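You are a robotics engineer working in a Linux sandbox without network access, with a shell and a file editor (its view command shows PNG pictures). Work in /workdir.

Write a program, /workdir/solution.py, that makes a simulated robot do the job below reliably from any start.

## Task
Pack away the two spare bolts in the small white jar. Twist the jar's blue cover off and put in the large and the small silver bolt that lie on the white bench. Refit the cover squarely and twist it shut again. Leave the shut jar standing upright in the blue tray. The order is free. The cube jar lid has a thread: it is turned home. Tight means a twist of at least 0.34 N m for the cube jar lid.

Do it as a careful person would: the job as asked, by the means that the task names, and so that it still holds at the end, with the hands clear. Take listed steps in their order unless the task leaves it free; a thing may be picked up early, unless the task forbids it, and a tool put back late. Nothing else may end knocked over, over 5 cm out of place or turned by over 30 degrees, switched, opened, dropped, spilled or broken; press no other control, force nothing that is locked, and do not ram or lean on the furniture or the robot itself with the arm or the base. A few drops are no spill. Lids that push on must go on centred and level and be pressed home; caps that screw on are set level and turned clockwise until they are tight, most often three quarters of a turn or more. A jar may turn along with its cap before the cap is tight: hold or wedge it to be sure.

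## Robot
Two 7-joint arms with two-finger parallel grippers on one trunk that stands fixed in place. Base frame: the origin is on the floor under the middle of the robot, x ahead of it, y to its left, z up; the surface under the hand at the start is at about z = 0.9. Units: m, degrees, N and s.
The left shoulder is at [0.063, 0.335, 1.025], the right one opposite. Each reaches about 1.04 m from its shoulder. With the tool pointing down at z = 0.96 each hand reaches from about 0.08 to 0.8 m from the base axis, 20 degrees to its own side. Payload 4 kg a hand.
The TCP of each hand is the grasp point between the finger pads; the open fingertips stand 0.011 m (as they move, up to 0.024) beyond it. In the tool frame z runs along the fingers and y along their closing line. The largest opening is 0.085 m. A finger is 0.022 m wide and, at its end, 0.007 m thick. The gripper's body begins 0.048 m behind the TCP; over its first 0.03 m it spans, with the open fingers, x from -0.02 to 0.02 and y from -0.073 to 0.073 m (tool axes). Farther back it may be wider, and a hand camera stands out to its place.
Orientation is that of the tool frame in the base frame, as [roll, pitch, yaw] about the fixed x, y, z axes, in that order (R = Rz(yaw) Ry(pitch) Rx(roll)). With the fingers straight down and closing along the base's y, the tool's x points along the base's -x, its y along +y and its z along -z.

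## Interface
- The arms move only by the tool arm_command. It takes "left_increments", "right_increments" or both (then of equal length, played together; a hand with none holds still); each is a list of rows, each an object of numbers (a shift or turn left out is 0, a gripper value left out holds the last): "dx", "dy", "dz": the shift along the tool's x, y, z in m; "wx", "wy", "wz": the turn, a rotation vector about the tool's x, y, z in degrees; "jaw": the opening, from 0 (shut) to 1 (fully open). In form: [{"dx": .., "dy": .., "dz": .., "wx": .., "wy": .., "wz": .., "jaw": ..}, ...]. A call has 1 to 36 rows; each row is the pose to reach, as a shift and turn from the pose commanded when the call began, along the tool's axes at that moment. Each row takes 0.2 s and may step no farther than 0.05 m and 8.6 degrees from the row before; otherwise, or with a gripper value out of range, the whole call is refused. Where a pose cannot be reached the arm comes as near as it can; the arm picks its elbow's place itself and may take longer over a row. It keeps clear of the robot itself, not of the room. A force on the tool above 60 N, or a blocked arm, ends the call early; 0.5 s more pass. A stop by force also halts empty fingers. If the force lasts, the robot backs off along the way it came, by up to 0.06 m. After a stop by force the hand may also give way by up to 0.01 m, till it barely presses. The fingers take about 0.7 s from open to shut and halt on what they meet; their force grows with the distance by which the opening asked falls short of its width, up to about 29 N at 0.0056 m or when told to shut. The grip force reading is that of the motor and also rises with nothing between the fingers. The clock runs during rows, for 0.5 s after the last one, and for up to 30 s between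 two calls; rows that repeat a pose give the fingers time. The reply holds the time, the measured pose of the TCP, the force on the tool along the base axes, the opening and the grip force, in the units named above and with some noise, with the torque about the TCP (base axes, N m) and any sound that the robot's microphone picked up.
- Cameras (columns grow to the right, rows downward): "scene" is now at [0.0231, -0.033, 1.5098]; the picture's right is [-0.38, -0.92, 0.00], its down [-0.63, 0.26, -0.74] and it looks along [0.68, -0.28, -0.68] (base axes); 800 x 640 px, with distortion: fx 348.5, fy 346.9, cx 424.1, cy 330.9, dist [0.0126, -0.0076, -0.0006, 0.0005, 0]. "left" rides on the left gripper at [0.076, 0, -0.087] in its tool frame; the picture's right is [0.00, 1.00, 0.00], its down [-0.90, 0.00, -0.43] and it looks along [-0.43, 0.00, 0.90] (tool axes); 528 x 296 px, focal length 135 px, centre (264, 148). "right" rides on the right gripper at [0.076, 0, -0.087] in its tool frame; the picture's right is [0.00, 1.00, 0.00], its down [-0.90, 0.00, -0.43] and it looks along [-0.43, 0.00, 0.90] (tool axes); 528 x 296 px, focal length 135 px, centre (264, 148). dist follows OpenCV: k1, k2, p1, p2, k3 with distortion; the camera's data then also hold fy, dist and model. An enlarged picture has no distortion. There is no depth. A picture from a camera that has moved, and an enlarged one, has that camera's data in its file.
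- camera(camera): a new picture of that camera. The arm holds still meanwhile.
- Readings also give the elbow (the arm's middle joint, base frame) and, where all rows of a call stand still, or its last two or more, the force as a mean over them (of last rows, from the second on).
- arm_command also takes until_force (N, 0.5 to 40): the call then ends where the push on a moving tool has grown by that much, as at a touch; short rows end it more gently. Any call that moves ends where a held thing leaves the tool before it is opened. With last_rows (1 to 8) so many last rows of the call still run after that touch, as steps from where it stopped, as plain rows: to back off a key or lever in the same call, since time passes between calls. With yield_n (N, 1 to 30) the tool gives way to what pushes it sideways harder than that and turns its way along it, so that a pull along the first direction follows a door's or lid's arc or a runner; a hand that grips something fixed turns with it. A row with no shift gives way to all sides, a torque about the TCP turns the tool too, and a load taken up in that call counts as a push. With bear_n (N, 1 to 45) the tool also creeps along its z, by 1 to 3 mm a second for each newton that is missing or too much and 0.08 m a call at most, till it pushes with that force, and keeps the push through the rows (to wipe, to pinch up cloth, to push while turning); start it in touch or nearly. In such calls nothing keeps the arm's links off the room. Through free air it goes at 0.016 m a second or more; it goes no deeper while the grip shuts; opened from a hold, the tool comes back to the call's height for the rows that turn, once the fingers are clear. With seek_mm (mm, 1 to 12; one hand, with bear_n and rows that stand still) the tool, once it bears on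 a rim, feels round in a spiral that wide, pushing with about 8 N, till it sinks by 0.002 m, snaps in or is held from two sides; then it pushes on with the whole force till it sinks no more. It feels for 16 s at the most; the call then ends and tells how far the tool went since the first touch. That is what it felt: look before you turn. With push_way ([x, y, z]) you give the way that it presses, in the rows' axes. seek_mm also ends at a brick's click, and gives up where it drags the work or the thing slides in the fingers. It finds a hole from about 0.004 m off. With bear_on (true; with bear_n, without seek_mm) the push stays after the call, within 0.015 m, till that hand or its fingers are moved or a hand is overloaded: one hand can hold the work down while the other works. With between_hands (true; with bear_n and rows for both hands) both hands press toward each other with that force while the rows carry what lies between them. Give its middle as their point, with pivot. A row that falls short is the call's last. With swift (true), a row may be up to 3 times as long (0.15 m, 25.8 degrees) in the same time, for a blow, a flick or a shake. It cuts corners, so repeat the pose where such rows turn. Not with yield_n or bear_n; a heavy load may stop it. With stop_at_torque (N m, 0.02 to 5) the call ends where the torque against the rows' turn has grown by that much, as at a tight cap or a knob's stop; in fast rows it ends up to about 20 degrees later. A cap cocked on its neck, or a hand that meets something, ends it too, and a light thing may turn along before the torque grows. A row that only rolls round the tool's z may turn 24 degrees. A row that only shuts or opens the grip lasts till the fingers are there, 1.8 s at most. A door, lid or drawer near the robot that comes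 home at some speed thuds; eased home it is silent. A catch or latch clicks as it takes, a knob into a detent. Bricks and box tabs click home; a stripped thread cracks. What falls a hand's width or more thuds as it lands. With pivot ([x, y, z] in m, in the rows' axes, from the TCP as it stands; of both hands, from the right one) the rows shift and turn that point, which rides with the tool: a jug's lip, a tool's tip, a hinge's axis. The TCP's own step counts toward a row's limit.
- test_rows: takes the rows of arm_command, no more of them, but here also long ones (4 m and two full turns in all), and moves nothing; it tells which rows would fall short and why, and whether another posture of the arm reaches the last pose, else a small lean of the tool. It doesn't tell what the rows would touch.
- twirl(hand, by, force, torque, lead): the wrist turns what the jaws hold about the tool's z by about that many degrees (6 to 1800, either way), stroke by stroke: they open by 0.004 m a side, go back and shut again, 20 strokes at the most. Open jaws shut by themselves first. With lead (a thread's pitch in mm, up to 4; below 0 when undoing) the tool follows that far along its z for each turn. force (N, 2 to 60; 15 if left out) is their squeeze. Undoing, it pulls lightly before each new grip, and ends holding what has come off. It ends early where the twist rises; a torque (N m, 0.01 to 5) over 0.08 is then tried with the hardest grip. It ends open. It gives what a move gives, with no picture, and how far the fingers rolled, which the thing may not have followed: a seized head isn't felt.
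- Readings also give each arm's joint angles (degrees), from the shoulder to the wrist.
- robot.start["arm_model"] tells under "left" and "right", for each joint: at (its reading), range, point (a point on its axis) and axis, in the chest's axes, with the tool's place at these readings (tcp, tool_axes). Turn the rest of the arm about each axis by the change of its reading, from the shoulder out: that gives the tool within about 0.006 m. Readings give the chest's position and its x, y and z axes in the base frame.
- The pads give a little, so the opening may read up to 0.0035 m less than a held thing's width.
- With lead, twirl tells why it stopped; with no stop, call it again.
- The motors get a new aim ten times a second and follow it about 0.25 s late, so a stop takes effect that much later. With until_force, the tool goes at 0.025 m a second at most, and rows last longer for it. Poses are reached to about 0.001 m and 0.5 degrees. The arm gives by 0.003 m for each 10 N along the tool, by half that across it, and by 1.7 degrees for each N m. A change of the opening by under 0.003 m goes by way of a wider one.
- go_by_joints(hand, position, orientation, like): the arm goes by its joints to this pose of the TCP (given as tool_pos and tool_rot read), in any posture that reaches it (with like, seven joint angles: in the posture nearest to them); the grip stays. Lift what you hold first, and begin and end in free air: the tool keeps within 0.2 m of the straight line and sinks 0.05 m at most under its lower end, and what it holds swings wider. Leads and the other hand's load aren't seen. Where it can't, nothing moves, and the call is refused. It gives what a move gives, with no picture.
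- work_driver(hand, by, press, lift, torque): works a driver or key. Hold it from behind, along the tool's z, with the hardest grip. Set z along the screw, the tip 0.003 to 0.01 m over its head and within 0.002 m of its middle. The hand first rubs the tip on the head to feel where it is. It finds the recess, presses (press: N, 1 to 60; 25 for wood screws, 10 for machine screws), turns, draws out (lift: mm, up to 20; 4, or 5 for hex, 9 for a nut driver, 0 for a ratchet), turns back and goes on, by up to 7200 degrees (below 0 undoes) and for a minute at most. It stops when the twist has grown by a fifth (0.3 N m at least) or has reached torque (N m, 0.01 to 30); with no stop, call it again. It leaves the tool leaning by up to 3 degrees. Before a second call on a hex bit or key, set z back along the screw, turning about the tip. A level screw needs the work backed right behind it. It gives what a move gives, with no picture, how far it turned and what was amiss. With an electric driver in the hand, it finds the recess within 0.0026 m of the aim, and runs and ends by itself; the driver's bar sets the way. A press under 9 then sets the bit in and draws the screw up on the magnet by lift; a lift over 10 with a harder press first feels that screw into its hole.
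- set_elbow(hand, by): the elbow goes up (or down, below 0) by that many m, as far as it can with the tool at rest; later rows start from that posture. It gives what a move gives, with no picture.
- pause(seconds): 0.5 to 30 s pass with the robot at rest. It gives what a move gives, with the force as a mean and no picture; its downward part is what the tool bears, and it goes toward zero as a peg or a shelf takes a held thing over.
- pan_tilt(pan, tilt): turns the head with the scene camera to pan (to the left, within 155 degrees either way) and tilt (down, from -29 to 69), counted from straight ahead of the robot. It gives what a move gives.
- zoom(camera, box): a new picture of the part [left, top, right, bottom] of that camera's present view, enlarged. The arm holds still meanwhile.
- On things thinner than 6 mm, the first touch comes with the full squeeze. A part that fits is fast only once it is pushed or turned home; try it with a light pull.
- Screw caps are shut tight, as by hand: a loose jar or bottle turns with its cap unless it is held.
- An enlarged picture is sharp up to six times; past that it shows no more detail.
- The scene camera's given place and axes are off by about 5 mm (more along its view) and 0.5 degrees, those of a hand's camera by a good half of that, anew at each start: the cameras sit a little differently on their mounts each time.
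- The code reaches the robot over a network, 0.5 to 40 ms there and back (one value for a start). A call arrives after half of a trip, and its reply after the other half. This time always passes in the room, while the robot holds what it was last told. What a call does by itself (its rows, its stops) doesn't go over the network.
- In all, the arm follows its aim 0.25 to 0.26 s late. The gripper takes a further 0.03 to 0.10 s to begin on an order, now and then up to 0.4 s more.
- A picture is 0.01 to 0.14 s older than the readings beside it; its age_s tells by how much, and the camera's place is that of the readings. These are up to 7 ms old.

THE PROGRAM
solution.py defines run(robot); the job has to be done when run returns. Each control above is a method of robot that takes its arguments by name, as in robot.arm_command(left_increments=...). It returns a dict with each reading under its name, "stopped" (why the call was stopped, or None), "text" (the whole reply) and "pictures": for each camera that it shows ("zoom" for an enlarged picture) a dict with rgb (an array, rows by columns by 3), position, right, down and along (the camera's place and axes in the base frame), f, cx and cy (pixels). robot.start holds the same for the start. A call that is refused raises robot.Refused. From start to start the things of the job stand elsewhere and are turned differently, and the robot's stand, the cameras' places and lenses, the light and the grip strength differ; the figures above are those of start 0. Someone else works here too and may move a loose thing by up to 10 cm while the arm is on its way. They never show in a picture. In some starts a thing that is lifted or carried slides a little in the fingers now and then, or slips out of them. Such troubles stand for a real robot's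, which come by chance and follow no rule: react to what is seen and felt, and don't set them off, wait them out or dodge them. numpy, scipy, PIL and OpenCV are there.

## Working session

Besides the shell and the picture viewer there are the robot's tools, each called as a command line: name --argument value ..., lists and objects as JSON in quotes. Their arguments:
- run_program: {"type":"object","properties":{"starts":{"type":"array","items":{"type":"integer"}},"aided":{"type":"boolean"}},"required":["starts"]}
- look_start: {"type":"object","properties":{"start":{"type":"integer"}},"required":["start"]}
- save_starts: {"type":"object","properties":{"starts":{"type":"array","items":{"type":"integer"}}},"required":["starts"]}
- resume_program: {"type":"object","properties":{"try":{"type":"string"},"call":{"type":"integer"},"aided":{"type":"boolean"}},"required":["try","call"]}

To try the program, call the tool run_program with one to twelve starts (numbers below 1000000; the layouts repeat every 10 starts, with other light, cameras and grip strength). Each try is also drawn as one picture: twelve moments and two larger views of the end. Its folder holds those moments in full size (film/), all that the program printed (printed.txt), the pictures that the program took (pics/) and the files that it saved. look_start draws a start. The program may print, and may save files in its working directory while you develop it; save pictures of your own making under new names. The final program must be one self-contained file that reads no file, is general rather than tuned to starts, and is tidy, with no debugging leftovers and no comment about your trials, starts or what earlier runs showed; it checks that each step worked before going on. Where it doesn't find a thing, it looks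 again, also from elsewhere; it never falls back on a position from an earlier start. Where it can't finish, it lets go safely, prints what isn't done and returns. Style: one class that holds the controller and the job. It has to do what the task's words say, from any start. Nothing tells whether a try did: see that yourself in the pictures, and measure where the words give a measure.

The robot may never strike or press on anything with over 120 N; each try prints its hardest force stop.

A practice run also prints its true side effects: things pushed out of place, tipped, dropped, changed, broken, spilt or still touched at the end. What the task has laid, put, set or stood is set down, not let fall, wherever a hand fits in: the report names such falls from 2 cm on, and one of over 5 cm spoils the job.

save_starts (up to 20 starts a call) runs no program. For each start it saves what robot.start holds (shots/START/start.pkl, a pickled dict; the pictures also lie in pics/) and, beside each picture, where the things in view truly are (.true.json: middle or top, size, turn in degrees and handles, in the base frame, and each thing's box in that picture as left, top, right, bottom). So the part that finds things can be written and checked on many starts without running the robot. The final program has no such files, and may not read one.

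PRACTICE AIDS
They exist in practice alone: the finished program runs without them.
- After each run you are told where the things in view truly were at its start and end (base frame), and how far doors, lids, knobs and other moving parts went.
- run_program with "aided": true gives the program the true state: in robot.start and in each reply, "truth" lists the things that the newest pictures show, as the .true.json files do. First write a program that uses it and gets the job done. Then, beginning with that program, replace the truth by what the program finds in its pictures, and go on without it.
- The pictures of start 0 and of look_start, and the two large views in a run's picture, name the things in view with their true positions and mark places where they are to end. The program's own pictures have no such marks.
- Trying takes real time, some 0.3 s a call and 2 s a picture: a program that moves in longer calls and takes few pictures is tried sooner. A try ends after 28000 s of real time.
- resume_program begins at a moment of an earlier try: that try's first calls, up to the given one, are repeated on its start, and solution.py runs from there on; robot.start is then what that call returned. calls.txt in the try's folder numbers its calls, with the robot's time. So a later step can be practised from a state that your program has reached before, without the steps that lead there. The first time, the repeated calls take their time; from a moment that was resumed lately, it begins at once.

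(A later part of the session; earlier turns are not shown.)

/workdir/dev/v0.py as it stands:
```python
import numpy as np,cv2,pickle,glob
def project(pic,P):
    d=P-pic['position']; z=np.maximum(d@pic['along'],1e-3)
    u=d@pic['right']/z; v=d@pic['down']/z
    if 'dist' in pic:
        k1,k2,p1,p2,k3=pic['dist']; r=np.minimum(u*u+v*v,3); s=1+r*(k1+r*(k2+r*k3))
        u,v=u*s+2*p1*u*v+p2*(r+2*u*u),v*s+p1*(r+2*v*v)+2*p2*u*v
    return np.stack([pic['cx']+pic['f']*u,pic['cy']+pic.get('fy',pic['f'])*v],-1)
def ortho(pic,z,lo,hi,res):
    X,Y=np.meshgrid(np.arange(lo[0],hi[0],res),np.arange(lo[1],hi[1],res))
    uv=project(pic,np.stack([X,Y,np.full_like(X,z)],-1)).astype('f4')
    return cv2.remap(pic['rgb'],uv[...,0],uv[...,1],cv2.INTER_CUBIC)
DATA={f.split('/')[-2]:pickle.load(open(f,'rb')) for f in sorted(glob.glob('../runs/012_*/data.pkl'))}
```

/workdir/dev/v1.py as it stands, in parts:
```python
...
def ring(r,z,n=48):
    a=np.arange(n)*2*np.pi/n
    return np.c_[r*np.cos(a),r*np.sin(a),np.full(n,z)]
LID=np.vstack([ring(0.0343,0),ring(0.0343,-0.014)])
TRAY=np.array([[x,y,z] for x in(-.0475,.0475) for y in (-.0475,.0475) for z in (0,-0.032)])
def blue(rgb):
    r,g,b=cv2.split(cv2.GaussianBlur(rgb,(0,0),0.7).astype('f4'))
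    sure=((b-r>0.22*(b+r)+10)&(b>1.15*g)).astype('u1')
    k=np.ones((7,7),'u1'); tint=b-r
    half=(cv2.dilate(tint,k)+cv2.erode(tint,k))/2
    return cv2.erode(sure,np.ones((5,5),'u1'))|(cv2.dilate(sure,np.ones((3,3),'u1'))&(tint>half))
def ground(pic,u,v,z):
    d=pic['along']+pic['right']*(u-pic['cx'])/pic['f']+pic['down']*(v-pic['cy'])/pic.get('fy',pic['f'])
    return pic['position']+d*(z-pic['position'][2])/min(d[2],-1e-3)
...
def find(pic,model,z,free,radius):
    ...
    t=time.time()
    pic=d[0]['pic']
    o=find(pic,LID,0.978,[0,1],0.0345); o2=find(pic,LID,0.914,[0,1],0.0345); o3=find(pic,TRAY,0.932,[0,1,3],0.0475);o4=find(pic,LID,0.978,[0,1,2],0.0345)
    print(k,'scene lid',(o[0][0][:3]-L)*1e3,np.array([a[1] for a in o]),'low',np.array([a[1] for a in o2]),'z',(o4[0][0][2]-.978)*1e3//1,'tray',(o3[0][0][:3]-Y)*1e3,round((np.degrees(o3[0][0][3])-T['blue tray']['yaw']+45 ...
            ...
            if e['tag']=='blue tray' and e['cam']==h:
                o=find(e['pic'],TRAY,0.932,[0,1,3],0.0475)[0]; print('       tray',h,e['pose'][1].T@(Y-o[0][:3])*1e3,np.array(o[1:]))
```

View /tmp/a.png

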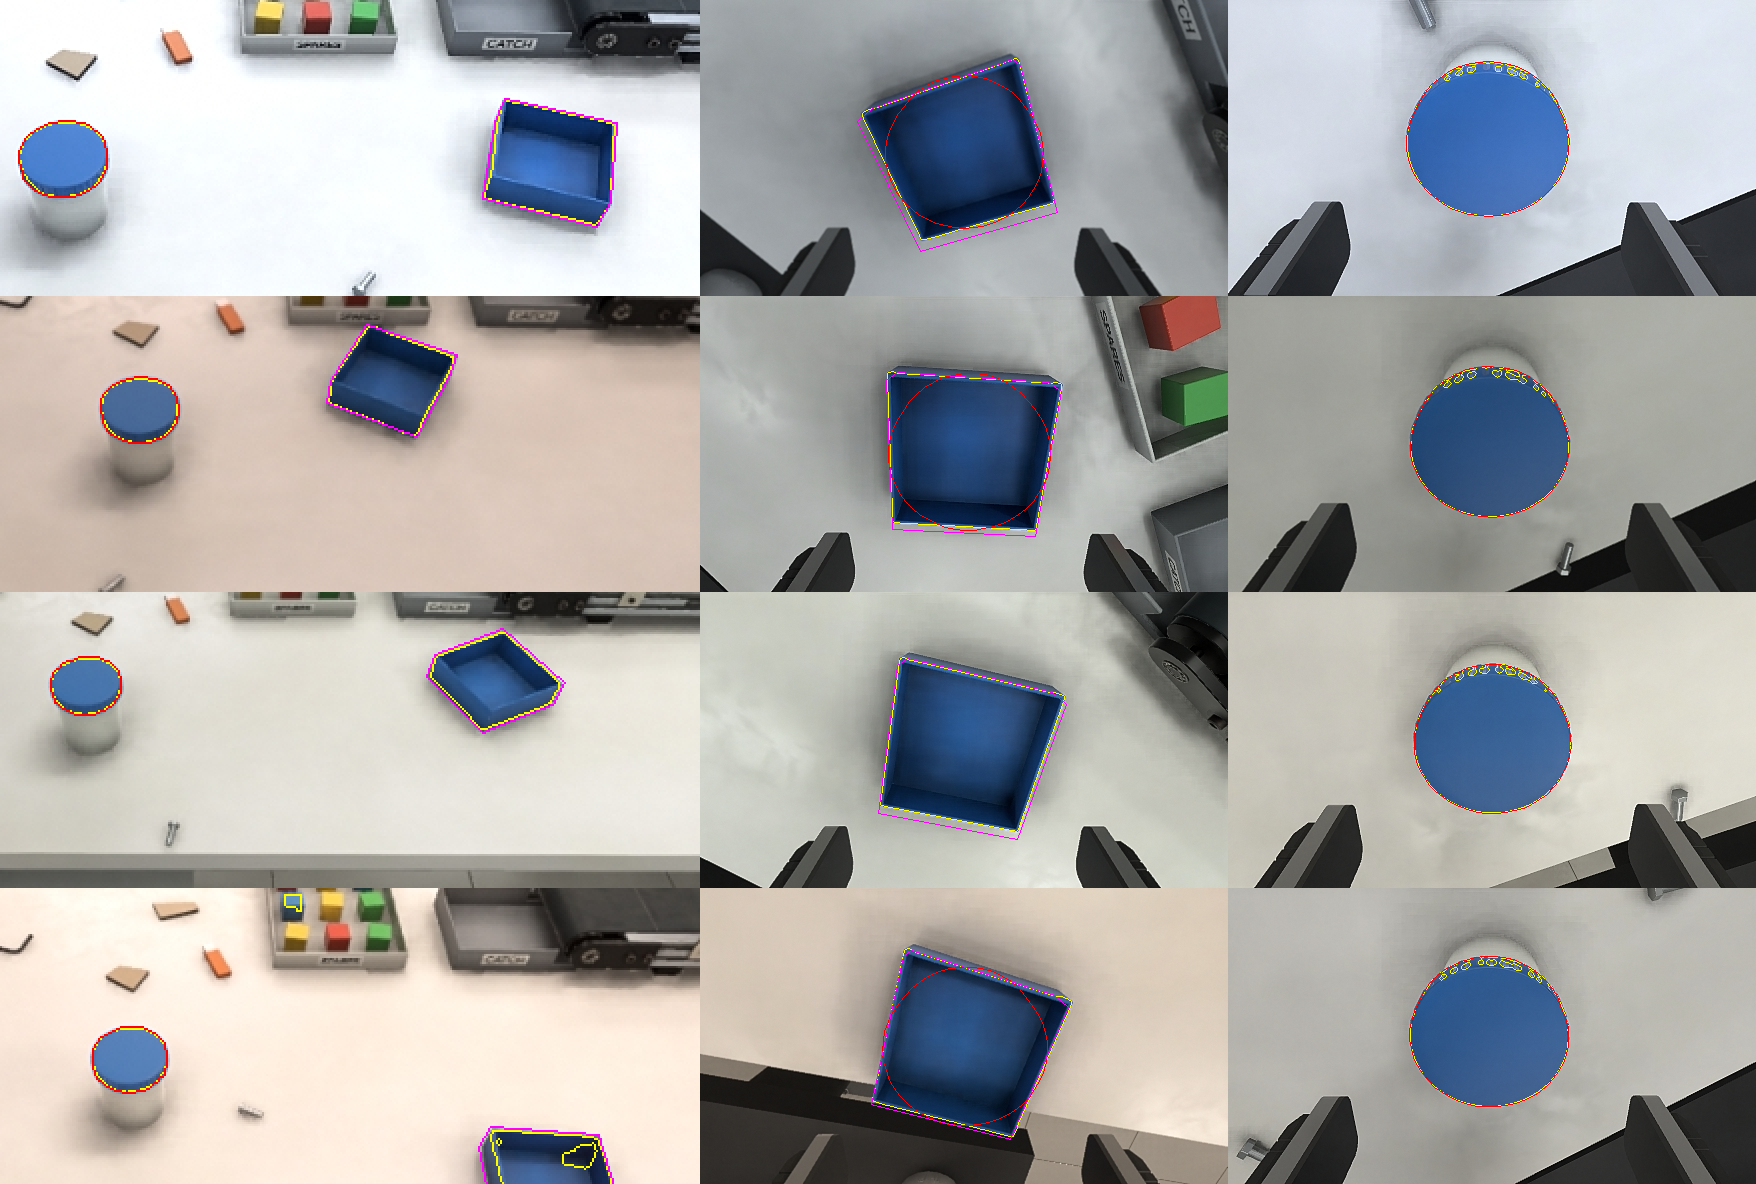

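```bash
cd /workdir/dev; python3 - <<'E'
s=open('v1.py').read()
s=s.replace("def blue(rgb):","""def balance(rgb):
    px=rgb[::4,::4].reshape(-1,3).astype('f4'); low=px.min(1)
    white=np.median(px[low>=np.percentile(low,65)],0)
    return rgb*(200/np.maximum(white,1)).astype('f4')
for d in DATA.values():
    for e in d: e['pic']['rgb']=balance(e['pic']['rgb'])
def blue(rgb):""").replace("0.22*(b+r)+10","0.15*(b+r)+12").replace("1.15*g","1.12*g").replace(".0475,.0475",".046,.046").replace("0.0343","0.0345")
s=s.replace("    pic=d[0]['pic']\n","""    best=lambda P:min(d[1:4],key=lambda e:np.abs(project(e['pic'],P)-[400,320]).max())['pic']
    pic=best(L)
""").replace("o3=find(pic,TRAY","o3=find(best(Y),TRAY").replace("find(e['pic'],TRAY,0.932,[0,1,3],0.0475)[0]","find(e['pic'],TRAY,0.932,[0,1,2,3],0.0475)[0]")
open('v1.py','w').write(s)
E
python3 v1.py
```

```text
012_start10 scene lid [ 5.76 -2.06  0.  ] [1.   0.05] low [0.33 0.08] z 0.0 tray [ 4.32 -4.08  0.  ] 0 [0.56 0.56 0.56] 0.8
     left [array([-2.29,  1.52,  2.54]), array([-3.5 ,  2.28,  2.19])] [1.   0.99 1.   0.97] cal [-2.51  2.5 ] -> err [-0.68 -0.75]
       tray right [ 1.63 -1.19 -1.62] [0.72 0.96]
012_start11 scene lid [ 9.93 -6.6   0.  ] [0.96 0.2 ] low [0.38 0.05] z -4.0 tray [ 9.79 -6.71  0.  ] 0 [0.89 0.89 0.89 0.12 0.12 0.11] 0.9
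     left [array([-0.75,  0.82,  2.29]), array([0.42, 1.74, 2.09])] [1.   0.99 1.   0.97] cal [0.29 0.69] -> err [ 0.96 -0.45]
       tray right [ 0.62 -1.68  4.57] [0.73 0.96]
012_start12 scene lid [-4.33 -0.88  0.  ] [0.85 0.12] low [0.4 0. ] z -9.0 tray [-8.36  1.46  0.  ] 0 [0.99 0.99 0.99] 0.7
     left [array([0.47, 1.36, 1.75]), array([1.71, 1.28, 1.35])] [1.   0.98 1.   0.97] cal [1.05 0.7 ] -> err [0.81 0.35]
       tray right [2.14 1.63 1.55] [0.73 0.96]
012_start13 scene lid [-0.63  3.11  0.  ] [0.87 0.11] low [0.38 0.13] z -8.0 tray [-0.25  3.27  0.  ] 0 [0.89 0.89 0.89] 0.5
     left [array([1.83, 1.35, 1.79]), array([0.69, 1.23, 1.77])] [1.   0.99 1.   0.97] cal [1.19 1.86] -> err [-0.81 -0.05]
       tray right [-0.72  0.05  8.15] [0.99 0.99]
012_start15 scene lid [-3.88 -1.27  0.  ] [0.41 0.23] low [0.42 0.26] z -19.0 tray [-4.06  3.55  0.  ] 0 [0.78 0.78 0.78 0.11 0.09 0.09] 0.9
     left [array([ 1.92, -0.96, -2.25]), array([ 1.27, -1.03, -2.62])] [1.   0.99 1.   0.97] cal [ 1.56 -0.66] -> err [-0.47 -0.02]
       tray right [-1.36  0.39  2.19] [0.9  0.98]
012_start16 scene lid [ 0.05 -9.15  0.  ] [0.69 0.12] low [0.42 0.  ] z -12.0 tray [-0.38 -8.86  0.  ] 0 [0.85 0.85 0.85] 0.7
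     left [array([-1.13,  4.43,  6.28]), array([0.13, 3.44, 5.46])] [1.   0.99 0.97 0.97] cal [-1.   3.3] -> err [0.67 0.91]
       tray right [-1.27  0.43  6.6 ] [0.93 0.99]
012_start17 scene lid [-8.33  1.31  0.  ] [0.89 0.2 ] low [0.42 0.09] z -9.0 tray [-7.77  3.16  0.  ] 0 [0.83 0.83 0.83 0.14 0.13 0.11] 0.9
     left [array([-0.42, -5.99, -0.26]), array([-0.59, -5.61, -0.98])] [1.   0.99 0.99 0.97] cal [-0.32 -5.71] -> err [-0.08 -0.29]
       tray right [-0.66 -0.21  1.64] [0.88 0.98]
012_start18 scene lid [ 7.87 -3.73  0.  ] [1.] low [0.4] z 0.0 tray [ 3.88 -9.28  0.  ] 0 [0.52 0.52 0.52] 0.5
     left [array([ 2.55, -1.03, -4.2 ]), array([ 1.26, -1.16, -4.56])] [1.   0.98 1.   0.98] cal [ 1.82 -0.46] -> err [-0.91 -0.05]
       tray right [ 5.57  0.06 -1.51] [0.73 0.96]
012_start19 scene lid [-8.85  8.69  0.  ] [0.95 0.21] low [0.43 0.  ] z -7.0 tray [-8.75 10.89  0.  ] 1 [0.98 0.98 0.98 0.14 0.13 0.1 ] 0.8
     left [array([-0.75, -1.11, -5.21]), array([-0.64, -1.51, -5.29])] [1.   0.98 1.   0.97] cal [-0.89 -1.35] -> err [-0.02  0.3 ]
       tray right [ 7.26  1.   -1.14] [0.72 0.95]
012_start4 scene lid [-5.2   0.35  0.  ] [0.52 0.23] low [0.45 0.2 ] z -17.0 tray [-3.17  1.42  0.  ] 1 [0.95 0.95 0.95 0.15 0.13 0.12] 0.9
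     left [array([ 2.52,  4.38, -1.71]), array([ 1.81,  5.07, -2.16])] [1.   0.99 1.   0.97] cal [2.51 5.08] -> err [-0.36 -0.6 ]
       tray left [ 2.11  6.16 -0.87] [0.74 0.99]
       tray right [-4.66 -0.32 -5.8 ] [0.99 0.99]
```

```bash
cd /workdir/dev; cat > v2.py <<'E'
from v1 import *
BOLTS={'large':(0.031,0.0055,0.0071,0.004),'small':(0.025,0.0042,0.0054,0.003)}
def plan(pic,centre,half,res,z):
    n=int(half/res); g=np.arange(-n,n+1)*res
    X,Y=np.meshgrid(centre[0]+g,centre[1]+g)
    uv=project(pic,np.stack([X,Y,np.full_like(X,z)],-1)).astype('f4')
    h,w=pic['rgb'].shape[:2]
    seen=(uv>1).all(-1)&(uv<(w-2,h-2)).all(-1)
    return cv2.remap(pic['rgb'],uv,None,cv2.INTER_LINEAR,borderMode=cv2.BORDER_REPLICATE),seen,np.stack([X,Y],-1)
def slope(gray,sigma):
    gray=cv2.GaussianBlur(gray,(0,0),sigma)
    return (cv2.Sobel(gray,-1,1,0)+1j*cv2.Sobel(gray,-1,0,1))/8
def bolt_template(size,yaw,view,res):
    L,hl,hr,sr=size; n=int(0.026/res); m=np.zeros((2*n+1,2*n+1),'u1')
    ax=np.array([np.cos(yaw),np.sin(yaw),0]); side=np.array([-ax[1],ax[0],0])
    for r,ends in ((hr,(-L/2,hl-L/2)),(sr,(hl-L/2,L/2))):
        c=ring(r,0,16); P=np.vstack([np.outer(c[:,0],side)+np.outer(c[:,1],[0,0,1])+e*ax for e in ends])
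        q=(P[:,:2]-np.outer(P[:,2],view[:2]/view[2]))/res+n
        cv2.fillConvexPoly(m,cv2.convexHull(np.round(q*16).astype('i4')),255,cv2.LINE_8,4)
    g=slope(m.astype('f4'),0.8); w=np.abs(g); t=g*g/(w+1e-6)/w.sum()
    d=cv2.distanceTransform(255-m,cv2.DIST_L2,3)*res; band=(d>0.002)&(d<0.006)
    return np.dstack([t.real,t.imag,-PEN*band/band.sum()]).astype('f4')
PEN=0.5; TAU=0.03; RES=0.0006
def find_bolts(pic,centre,half):
    rgb,seen,xy=plan(pic,centre,half+0.026,RES,0.9055)
    gray=rgb.mean(2)
    g=slope(np.log(gray+25),0.7)*seen
    e=g*g/(np.abs(g)**2+TAU**2)
    field=np.dstack([e.real,e.imag,np.abs(e)]).astype('f4')
    view=np.r_[centre[:2],0.9055]-pic['position']
    out={}
    for name,size in BOLTS.items():
        best=(-1,)
        for yaw in np.radians(np.arange(0,360,7.5)):
            t=bolt_template(size,yaw,view,RES); n=len(t)//2
            _,s,_,(u,v)=cv2.minMaxLoc(cv2.matchTemplate(field,t,cv2.TM_CCORR))
            if s>best[0]: best=(s,xy[v+n,u+n],yaw)
        out[name]=best
    return out
if __name__=='__main__':
  rng=np.random.default_rng(0)
  for k,d in DATA.items():
    for e in d:
        if 'bolt' in e['tag']:
            T=e['truth'][e['tag']]; c=np.array(T['centre'][:2]); t=time.time()
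            o=find_bolts(e['pic'],c+rng.uniform(-.01,.01,2),0.035)
            n=e['tag'].split()[0]; oth=[m for m in o if m!=n][0]
            print(k[4:],e['cam'][0],n,'%.2f other %.2f'%(o[n][0],o[oth][0]),(o[n][1]-c)*1e3,round((np.degrees(o[n][2])-T['yaw']+180)%360-180),round(time.time()-t,1))
E
python3 v2.py
```

```text
start10 r small 0.40 other 0.25 [0.34 3.8 ] 0 1.1
start10 l large 0.29 other 0.27 [0.42 1.73] 2 1.1
start10 l small 0.41 other 0.32 [ 0.87 -3.14] 0 1.0
start11 r small 0.45 other 0.28 [2.73 2.19] 2 1.1
start11 l large 0.34 other 0.30 [0.27 3.3 ] 176 0.9
start11 l small 0.38 other 0.28 [1.52 0.85] -5 0.8
start12 r small 0.35 other 0.23 [-0.05  2.07] -1 0.8
start12 l large 0.33 other 0.21 [-0.81  1.31] 0 0.8
start12 l small 0.37 other 0.30 [1.26 0.83] -1 0.8
start13 r small 0.42 other 0.28 [-1.61 -1.55] -2 0.8
start13 l large 0.31 other 0.29 [-2.83 -0.31] 3 0.7
start13 l small 0.42 other 0.28 [-3.19  1.14] -2 0.8
start15 r large 0.43 other 0.34 [-1.29  1.87] 0 0.9
start15 r small 0.39 other 0.33 [-0.26  1.82] 2 0.9
start15 l large 0.43 other 0.35 [-1.69 -0.59] 0 0.8
start15 l small 0.40 other 0.26 [-1.03  0.18] 2 0.8
start16 r small 0.52 other 0.32 [-1.9  -0.37] -1 0.8
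start16 l large 0.32 other 0.32 [-0.69  3.4 ] 4 0.7
start17 r large 0.35 other 0.26 [-0.28 -0.61] 2 0.9
start17 l large 0.38 other 0.32 [-6.32 -1.64] -171 0.8
start17 l small 0.44 other 0.28 [-3.37 -5.36] -2 0.8
start18 r small 0.45 other 0.32 [ 0.09 -0.24] 4 0.9
start18 l large 0.34 other 0.32 [-1.57 -0.59] -4 1.0
start18 l small 0.37 other 0.30 [-1.86 -2.34] 4 0.8
start19 r small 0.40 other 0.32 [-3.52  0.65] 2 1.0
start19 l large 0.39 other 0.34 [3.34 1.39] -1 1.0
start19 l small 0.36 other 0.29 [ 4.53 -1.63] -5 1.0
start4 r small 0.41 other 0.31 [8.12 0.21] 5 1.0
start4 l large 0.32 other 0.31 [-0.99  4.73] 0 1.0
```

```bash
cd /workdir/dev; python3 - <<'E'
from v2 import *
tiles=[]
for k,d in DATA.items():
    for e in d:
        if 'bolt' in e['tag']:
            T=e['truth'][e['tag']]; c=np.array(T['centre'][:2])
            rgb,seen,xy=plan(e['pic'],c,0.026,0.0003,0.9055)
            M=cv2.getRotationMatrix2D((86,86),T['yaw'],1); rgb=cv2.warpAffine(rgb,M,(173,173))
            g=np.abs(slope(np.log(rgb.mean(2)+25),1.2))*2
            en=(g*g/(g*g+0.03**2)*255).astype('u1')
            tiles.append(np.vstack([np.clip(rgb,0,255).astype('u1')[30:143],np.dstack([en]*3)[30:143]]))
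tiles+= [tiles[0]*0]*(-len(tiles)%10)
cv2.imwrite('/tmp/a.png',np.vstack([np.hstack(tiles[i:i+10]) for i in range(0,len(tiles),10)])[...,::-1])
E
```

```text
(no output)
```

View /tmp/a.png

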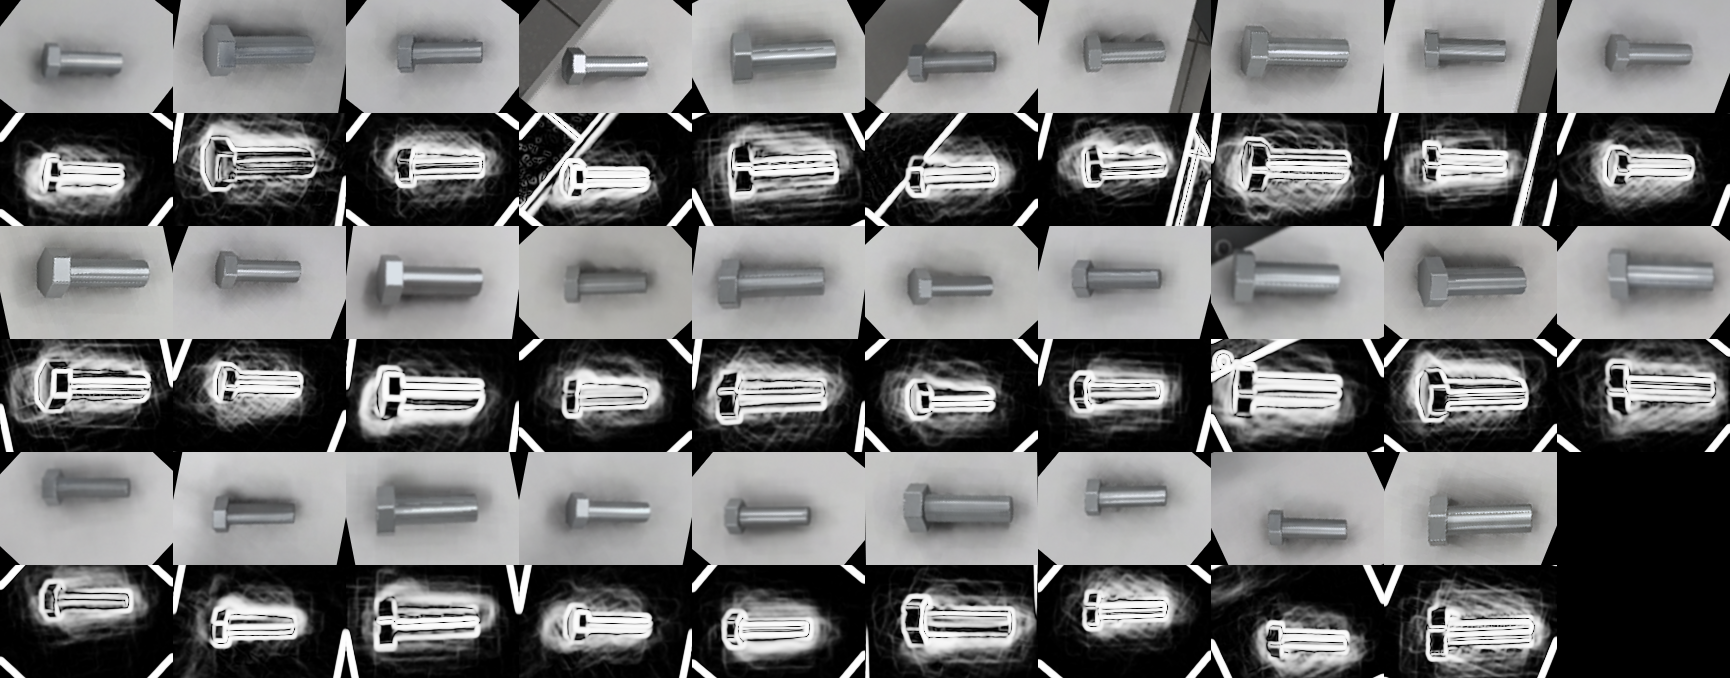

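```bash
cd /workdir/dev; cat > v3.py <<'E'
import v2
from v2 import *
S=[(e,np.array(e['truth'][e['tag']]['centre'][:2]),np.radians(e['truth'][e['tag']]['yaw']),e['tag'].split()[0]) for d in DATA.values() for e in d if 'bolt' in e['tag']]
def ev(tau=0.03,hp=2.0,pen=0.5,sig=0.7,res=0.0006,bolts=BOLTS,verbose=False):
    v2.PEN=pen; out=[]
    for e,c,yaw0,n in S:
        rgb,seen,xy=plan(e['pic'],c,0.038,res,0.9055)
        gray=np.log(rgb.mean(2)+25)
        if hp: gray=gray-cv2.GaussianBlur(gray,(0,0),hp)
        g=slope(gray,sig)*seen
        f=g*g/(np.abs(g)**2+tau**2); field=np.dstack([f.real,f.imag,np.abs(f)]).astype('f4')
        view=np.r_[c,0.9055]-e['pic']['position']
        sc=lambda name,y0:max(cv2.matchTemplate(field,bolt_template(bolts[name],y0+dy,view,res),cv2.TM_CCORR).max() for dy in (-.06,0,.06))
        o=[m for m in bolts if m!=n][0]
        out.append([sc(n,yaw0),sc(n,yaw0+np.pi),max(sc(o,yaw0),sc(o,yaw0+np.pi)),n=='large'])
    out=np.array(out)
    if verbose: print(out)
    s=''
    for m in (1,0):
        o=out[out[:,3]==m]
        s+=' %s: mean %.2f min %.2f | flip %.2f %.2f | size %.2f %.2f'%('SL'[m],o[:,0].mean(),o[:,0].min(),(o[:,0]-o[:,1]).mean(),(o[:,0]-o[:,1]).min(),(o[:,0]-o[:,2]).mean(),(o[:,0]-o[:,2]).min())
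    return s
if __name__=='__main__':
    for hp,tau in ((0,.06),(0,.1),(2,.015),(2,.03),(3,.03),(3,.05),(1.3,.015)): print(hp,tau,ev(tau=tau,hp=hp))
    for L in ((0.0305,0.0053,0.0075,0.004),(0.0305,0.0053,0.0068,0.004),(0.0315,0.0053,0.0072,0.004),(0.0305,0.0053,0.0072,0.0044),(0.0305,0.0053,0.0072,0.0036),(0.0295,0.0053,0.0072,0.004)):
        f=np.array([0.8,0.77,0.77,0.75])
        print(L,ev(tau=.03,hp=3,bolts={'large':L,'small':tuple(L*f)}))
E
python3 v3.py
```

```text
0 0.06  L: mean 0.27 min 0.22 | flip 0.06 -0.02 | size 0.01 -0.07 S: mean 0.34 min 0.30 | flip 0.11 0.03 | size 0.12 0.08
0 0.1  L: mean 0.19 min 0.15 | flip 0.04 -0.00 | size -0.01 -0.09 S: mean 0.23 min 0.20 | flip 0.06 0.01 | size 0.08 0.05
2 0.015  L: mean 0.38 min 0.30 | flip 0.16 0.10 | size 0.07 -0.01 S: mean 0.43 min 0.33 | flip 0.16 0.08 | size 0.20 0.13
2 0.03  L: mean 0.29 min 0.24 | flip 0.10 0.04 | size 0.02 -0.06 S: mean 0.35 min 0.28 | flip 0.11 0.04 | size 0.17 0.12
3 0.03  L: mean 0.34 min 0.27 | flip 0.12 0.04 | size 0.03 -0.04 S: mean 0.40 min 0.34 | flip 0.12 0.05 | size 0.19 0.14
3 0.05  L: mean 0.25 min 0.20 | flip 0.08 0.02 | size -0.01 -0.05 S: mean 0.31 min 0.23 | flip 0.08 0.02 | size 0.15 0.11
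1.3 0.015  L: mean 0.33 min 0.27 | flip 0.13 0.04 | size 0.04 -0.03 S: mean 0.38 min 0.30 | flip 0.14 0.06 | size 0.18 0.12
(0.0305, 0.0053, 0.0075, 0.004)  L: mean 0.34 min 0.26 | flip 0.12 0.05 | size 0.03 -0.04 S: mean 0.40 min 0.35 | flip 0.13 0.04 | size 0.19 0.13
(0.0305, 0.0053, 0.0068, 0.004)  L: mean 0.35 min 0.29 | flip 0.12 0.05 | size 0.04 -0.05 S: mean 0.42 min 0.35 | flip 0.14 0.03 | size 0.19 0.12
(0.0315, 0.0053, 0.0072, 0.004)  L: mean 0.33 min 0.25 | flip 0.11 0.04 | size 0.01 -0.04 S: mean 0.40 min 0.33 | flip 0.12 0.04 | size 0.18 0.12
(0.0305, 0.0053, 0.0072, 0.0044)  L: mean 0.35 min 0.27 | flip 0.12 0.04 | size 0.04 -0.03 S: mean 0.41 min 0.35 | flip 0.13 0.04 | size 0.21 0.17
(0.0305, 0.0053, 0.0072, 0.0036)  L: mean 0.36 min 0.30 | flip 0.13 0.07 | size 0.05 0.00 S: mean 0.42 min 0.35 | flip 0.15 0.06 | size 0.17 0.09
(0.0295, 0.0053, 0.0072, 0.004)  L: mean 0.35 min 0.29 | flip 0.13 0.05 | size 0.05 -0.00 S: mean 0.43 min 0.36 | flip 0.16 0.06 | size 0.21 0.12
```

```bash
cd /workdir/dev; cat > v4.py <<'E'
import v2,v3
from v3 import *
def mk(tilt,hexa,band0,band1,sg):
  def bolt_template(size,yaw,view,res):
    L,hl,hr,sr=size; n=int(0.026/res); k=3; m=np.zeros((k*(2*n+1),)*2,'u1')
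    ax=np.array([np.cos(yaw)*np.cos(tilt),np.sin(yaw)*np.cos(tilt),-np.sin(tilt)]); side=np.array([-np.sin(yaw),np.cos(yaw),0]); up=np.cross(ax,side)
    for c,ends in ((ring(hr,0,hexa),(-L/2,hl-L/2)),(ring(sr,0,16),(hl-L/2,L/2))):
        P=np.vstack([np.outer(c[:,0],side)+np.outer(c[:,1],up)+e*ax for e in ends])
        q=((P[:,:2]-np.outer(P[:,2],view[:2]/view[2]))/res+n)*k+1
        cv2.fillConvexPoly(m,cv2.convexHull(np.round(q).astype('i4')),255)
    m=cv2.resize(m,None,fx=1/k,fy=1/k,interpolation=cv2.INTER_AREA)
    g=slope(m.astype('f4'),sg); w=np.abs(g)**2; t=g*g/w.sum()
    d=cv2.distanceTransform((m<128).astype('u1'),cv2.DIST_L2,3)*res; band=(d>band0)&(d<band1)
    return np.dstack([t.real,t.imag,-v2.PEN*band/band.sum()]).astype('f4')
  return bolt_template
if __name__=='__main__':
  B={'large':(0.0303,0.0053,0.0073,0.0039),'small':(0.024,0.004,0.0056,0.0029)}
  for a in ((0,16,.002,.006,.6),(0,6,.002,.006,.6),(0.1,6,.002,.006,.6),(0.1,6,.0013,.004,.6)):
    v3.bolt_template=mk(*a)
    for kw in (dict(tau=.015,hp=2),dict(tau=.008,hp=2),dict(tau=.015,hp=2,res=0.0005,pen=1)):
        print(a,kw,'\n    ',ev(bolts=B,**kw))
E
python3 v4.py
```

```text
(0, 16, 0.002, 0.006, 0.6) {'tau': 0.015, 'hp': 2} 
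      L: mean 0.47 min 0.39 | flip 0.19 0.12 | size 0.12 0.05 S: mean 0.53 min 0.46 | flip 0.22 0.10 | size 0.24 0.12
(0, 16, 0.002, 0.006, 0.6) {'tau': 0.008, 'hp': 2} 
      L: mean 0.46 min 0.38 | flip 0.20 0.11 | size 0.14 0.09 S: mean 0.53 min 0.44 | flip 0.23 0.10 | size 0.22 0.09
(0, 16, 0.002, 0.006, 0.6) {'tau': 0.015, 'hp': 2, 'res': 0.0005, 'pen': 1} 
      L: mean 0.42 min 0.29 | flip 0.21 0.09 | size 0.19 0.09 S: mean 0.49 min 0.40 | flip 0.25 0.15 | size 0.24 0.11
(0, 6, 0.002, 0.006, 0.6) {'tau': 0.015, 'hp': 2} 
      L: mean 0.48 min 0.39 | flip 0.20 0.13 | size 0.12 0.04 S: mean 0.54 min 0.46 | flip 0.22 0.12 | size 0.24 0.12
(0, 6, 0.002, 0.006, 0.6) {'tau': 0.008, 'hp': 2} 
      L: mean 0.47 min 0.39 | flip 0.20 0.12 | size 0.14 0.08 S: mean 0.54 min 0.44 | flip 0.23 0.12 | size 0.22 0.09
(0, 6, 0.002, 0.006, 0.6) {'tau': 0.015, 'hp': 2, 'res': 0.0005, 'pen': 1} 
      L: mean 0.44 min 0.29 | flip 0.22 0.11 | size 0.19 0.08 S: mean 0.51 min 0.42 | flip 0.26 0.16 | size 0.25 0.12
(0.1, 6, 0.002, 0.006, 0.6) {'tau': 0.015, 'hp': 2} 
      L: mean 0.48 min 0.42 | flip 0.20 0.07 | size 0.13 0.04 S: mean 0.54 min 0.47 | flip 0.22 0.10 | size 0.24 0.13
(0.1, 6, 0.002, 0.006, 0.6) {'tau': 0.008, 'hp': 2} 
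      L: mean 0.48 min 0.40 | flip 0.20 0.08 | size 0.14 0.08 S: mean 0.54 min 0.44 | flip 0.22 0.08 | size 0.22 0.10
(0.1, 6, 0.002, 0.006, 0.6) {'tau': 0.015, 'hp': 2, 'res': 0.0005, 'pen': 1} 
      L: mean 0.45 min 0.31 | flip 0.23 0.08 | size 0.20 0.09 S: mean 0.52 min 0.42 | flip 0.28 0.16 | size 0.26 0.13
(0.1, 6, 0.0013, 0.004, 0.6) {'tau': 0.015, 'hp': 2} 
      L: mean 0.41 min 0.34 | flip 0.17 0.03 | size 0.11 0.07 S: mean 0.48 min 0.38 | flip 0.21 0.06 | size 0.21 0.08
(0.1, 6, 0.0013, 0.004, 0.6) {'tau': 0.008, 'hp': 2} 
      L: mean 0.39 min 0.32 | flip 0.16 0.02 | size 0.11 0.06 S: mean 0.45 min 0.35 | flip 0.19 0.04 | size 0.17 0.05
(0.1, 6, 0.0013, 0.004, 0.6) {'tau': 0.015, 'hp': 2, 'res': 0.0005, 'pen': 1} 
      L: mean 0.33 min 0.18 | flip 0.19 -0.00 | size 0.18 0.09 S: mean 0.41 min 0.30 | flip 0.26 0.13 | size 0.19 0.03
```

```bash
cd /workdir/dev; cat > v5.py <<'E'
import v2
from v2 import plan,slope,DATA,project,np,cv2,time,ring
from v4 import mk
B={'large':(0.0303,0.0053,0.0073,0.0039),'small':(0.024,0.004,0.0056,0.0029)}
tpl=mk(0,6,.002,.006,.6); v2.PEN=0.7
def scan(pic,centre,half,res,step):
    rgb,seen,xy=plan(pic,centre,half+0.026,res,0.9055)
    gray=np.log(rgb.mean(2)+25); gray-=cv2.GaussianBlur(gray,(0,0),2)
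    g=slope(gray,0.7)*seen
    f=g*g/(np.abs(g)**2+0.012**2); field=np.dstack([f.real,f.imag,np.abs(f)]).astype('f4')
    view=np.r_[centre[:2],0.9055]-pic['position']
    keys=[(n,y) for n in B for y in np.radians(np.arange(0,360,step))]
    best=None
    for i,(n,y) in enumerate(keys):
        t=tpl(B[n],y,view,res); s=cv2.matchTemplate(field,t,cv2.TM_CCORR)
        if best is None: best=s.copy(); arg=np.zeros(s.shape,int)
        arg[s>best]=i; best=np.maximum(best,s)
    m=len(t)//2; out=[]
    for _ in range(5):
        _,s,_,(u,v)=cv2.minMaxLoc(best); cv2.circle(best,(u,v),int(0.018/res),-1,-1)
        out.append((s,xy[v+m,u+m],)+keys[arg[v,u]])
    return out
if __name__=='__main__':
  for k,d in DATA.items():
    T=d[-1]['truth']
    def lab(o):
        n=min(T,key=lambda n:np.linalg.norm(T[n]['centre'][:2]-o[1])); dd=np.linalg.norm(T[n]['centre'][:2]-o[1])
        return '%.2f%s:%s'%(o[0],o[2][0],(n[:7].upper() if 'bolt' in n else n[:6]) if dd<(0.02 if 'bolt' in n else 0.07) else '-')
    print(k)
    for e in d:
        if e['tag'] in ('tile','overjar','blue tray'):
            pic=e['pic']; from v1 import ground
            c=ground(pic,pic['rgb'].shape[1]/2,pic['rgb'].shape[0]/2,0.9); t=time.time()
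            o=scan(pic,c,*((0.25,0.0008,15) if e['tag']=='tile' else (0.13,0.0007,15)))
            print('   ',e['tag'],*map(lab,o),round(time.time()-t,1))
E
python3 v5.py
```

```text
012_start10
    tile 0.37l:hex ke 0.35s:fibreb 0.31l:- 0.31s:hex ke 0.29s:- 5.4
    tile 0.41s:SMALL B 0.35s:- 0.35s:fibreb 0.28l:- 0.25s:fibreb 5.2
    tile 0.30s:green  0.27s:- 0.22s:- 0.21s:blue t 0.21s:- 5.1
    blue tray 0.27s:- 0.25s:- 0.24s:- 0.21s:- 0.20s:- 2.9
    overjar 0.15l:LARGE B 0.13l:cube j 0.12l:cube j 0.12s:cube j 0.12l:cube j 3.2
012_start11
    tile 0.35s:fibreb 0.34l:LARGE B 0.29s:SMALL B 0.29l:marker 0.27s:- 5.2
    tile 0.34s:fibreb 0.30s:fibreb 0.29s:SMALL B 0.25s:fibreb 0.23s:- 5.0
    tile 0.23l:- 0.21s:- 0.21s:- 0.20s:- 0.19s:blue t 5.7
    blue tray 0.26s:- 0.24s:- 0.21s:- 0.20l:blue t 0.20s:blue t 3.3
    overjar 0.16s:cube j 0.15s:cube j 0.14s:cube j 0.11s:cube j 0.11l:cube j 2.9
012_start12
    tile 0.28l:- 0.28l:LARGE B 0.28s:- 0.24s:cube j 0.23s:- 6.3
    tile 0.50s:SMALL B 0.26s:- 0.25s:- 0.24s:- 0.24s:- 6.5
    tile 0.25s:blue t 0.22s:- 0.22s:- 0.21s:- 0.21s:blue t 6.6
    blue tray 0.24s:- 0.23s:- 0.22s:- 0.21s:catch  0.21s:- 3.9
    overjar 0.18s:SMALL B 0.13s:cube j 0.13l:cube j 0.12l:cube j 0.11l:cube j 4.1
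012_start13
    tile 0.44l:LARGE B 0.36s:hex ke 0.35s:- 0.32s:- 0.32s:hex ke 6.6
    tile 0.36s:hex ke 0.31s:- 0.28s:SMALL B 0.27s:- 0.26s:- 6.7
    tile 0.27s:- 0.24s:- 0.23s:blue t 0.22s:- 0.21s:blue t 6.5
    blue tray 0.29s:- 0.25s:- 0.23s:- 0.21s:- 0.21s:- 3.3
    overjar 0.28s:SMALL B 0.12l:cube j 0.12l:cube j 0.12l:cube j 0.12l:cube j 3.3
012_start15
    tile 0.35l:hex ke 0.34s:hex ke 0.31s:- 0.29s:- 0.27l:- 6.4
    tile 0.37l:LARGE B 0.37s:hex ke 0.36l:SMALL B 0.34s:- 0.27s:- 6.7
    tile 0.24s:- 0.24s:- 0.24s:- 0.23s:- 0.21s:- 6.5
    blue tray 0.29s:- 0.27s:- 0.27s:blue t 0.26s:- 0.24s:blue t 3.8
    overjar 0.46s:SMALL B 0.22s:LARGE B 0.16s:cube j 0.15s:cube j 0.14s:cube j 3.8
012_start16
    tile 0.28s:- 0.24l:fibreb 0.23s:- 0.22l:LARGE B 0.22s:cube j 5.3
    tile 0.41s:SMALL B 0.26s:- 0.25s:fibreb 0.25s:- 0.22s:blue t 5.5
    tile 0.40s:SMALL B 0.24s:- 0.24s:- 0.23s:- 0.23s:- 6.3
    blue tray 0.27s:- 0.26s:blue t 0.26s:- 0.24s:blue t 0.22s:- 3.6
    overjar 0.17s:cube j 0.17s:cube j 0.16s:cube j 0.15s:cube j 0.14s:cube j 3.5
012_start17
    tile 0.26s:marker 0.25s:- 0.22l:LARGE B 0.22s:- 0.21s:- 6.4
    tile 0.30s:- 0.29s:- 0.28s:SMALL B 0.27l:LARGE B 0.24s:- 6.6
    tile 0.23l:blue t 0.22s:- 0.21s:green  0.20l:blue t 0.20s:- 5.7
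    blue tray 0.25s:- 0.23s:- 0.23s:blue t 0.23s:- 0.22s:- 2.7
    overjar 0.47s:SMALL B 0.19s:cube j 0.17s:cube j 0.17s:cube j 0.15s:cube j 2.9
012_start18
    tile 0.42s:SMALL B 0.40l:LARGE B 0.36s:hex ke 0.35s:hex ke 0.34s:- 5.7
    tile 0.41l:LARGE B 0.41s:hex ke 0.38s:SMALL B 0.33s:- 0.28s:- 5.9
    tile 0.27s:- 0.24s:blue t 0.22s:- 0.22s:- 0.21s:- 5.3
    blue tray 0.35s:- 0.33s:- 0.29s:- 0.28s:- 0.27s:blue t 2.8
    overjar 0.49s:SMALL B 0.38l:LARGE B 0.15s:cube j 0.15s:cube j 0.15s:cube j 3.1
012_start19
    tile 0.45l:LARGE B 0.38s:- 0.30s:- 0.27s:- 0.25s:- 7.1
    tile 0.32s:- 0.27s:- 0.27s:SMALL B 0.25s:- 0.24s:- 6.2
    tile 0.23s:blue t 0.23s:- 0.21s:- 0.20s:- 0.20s:blue t 6.2
    blue tray 0.32s:- 0.29s:- 0.27s:catch  0.25s:- 0.21s:- 3.9
    overjar 0.14s:cube j 0.14s:cube j 0.14s:cube j 0.13s:cube j 0.13l:cube j 3.7
012_start4
    tile 0.40s:- 0.29s:marker 0.24s:- 0.23s:- 0.21s:cube j 6.2
    tile 0.27l:- 0.26s:- 0.25s:cube j 0.22s:SMALL B 0.22s:- 6.1
    tile 0.24s:SMALL B 0.17s:- 0.17s:blue t 0.16s:- 0.15s:- 6.6
    blue tray 0.29s:blue t 0.28s:blue t 0.27s:- 0.27s:- 0.26s:- 3.0
    overjar 0.17s:blue t 0.17s:blue t 0.13l:blue t 0.12l:cube j 0.12l:cube j 3.0
    blue tray 0.27s:- 0.26s:- 0.25s:- 0.25s:- 0.25l:blue t 2.9
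```

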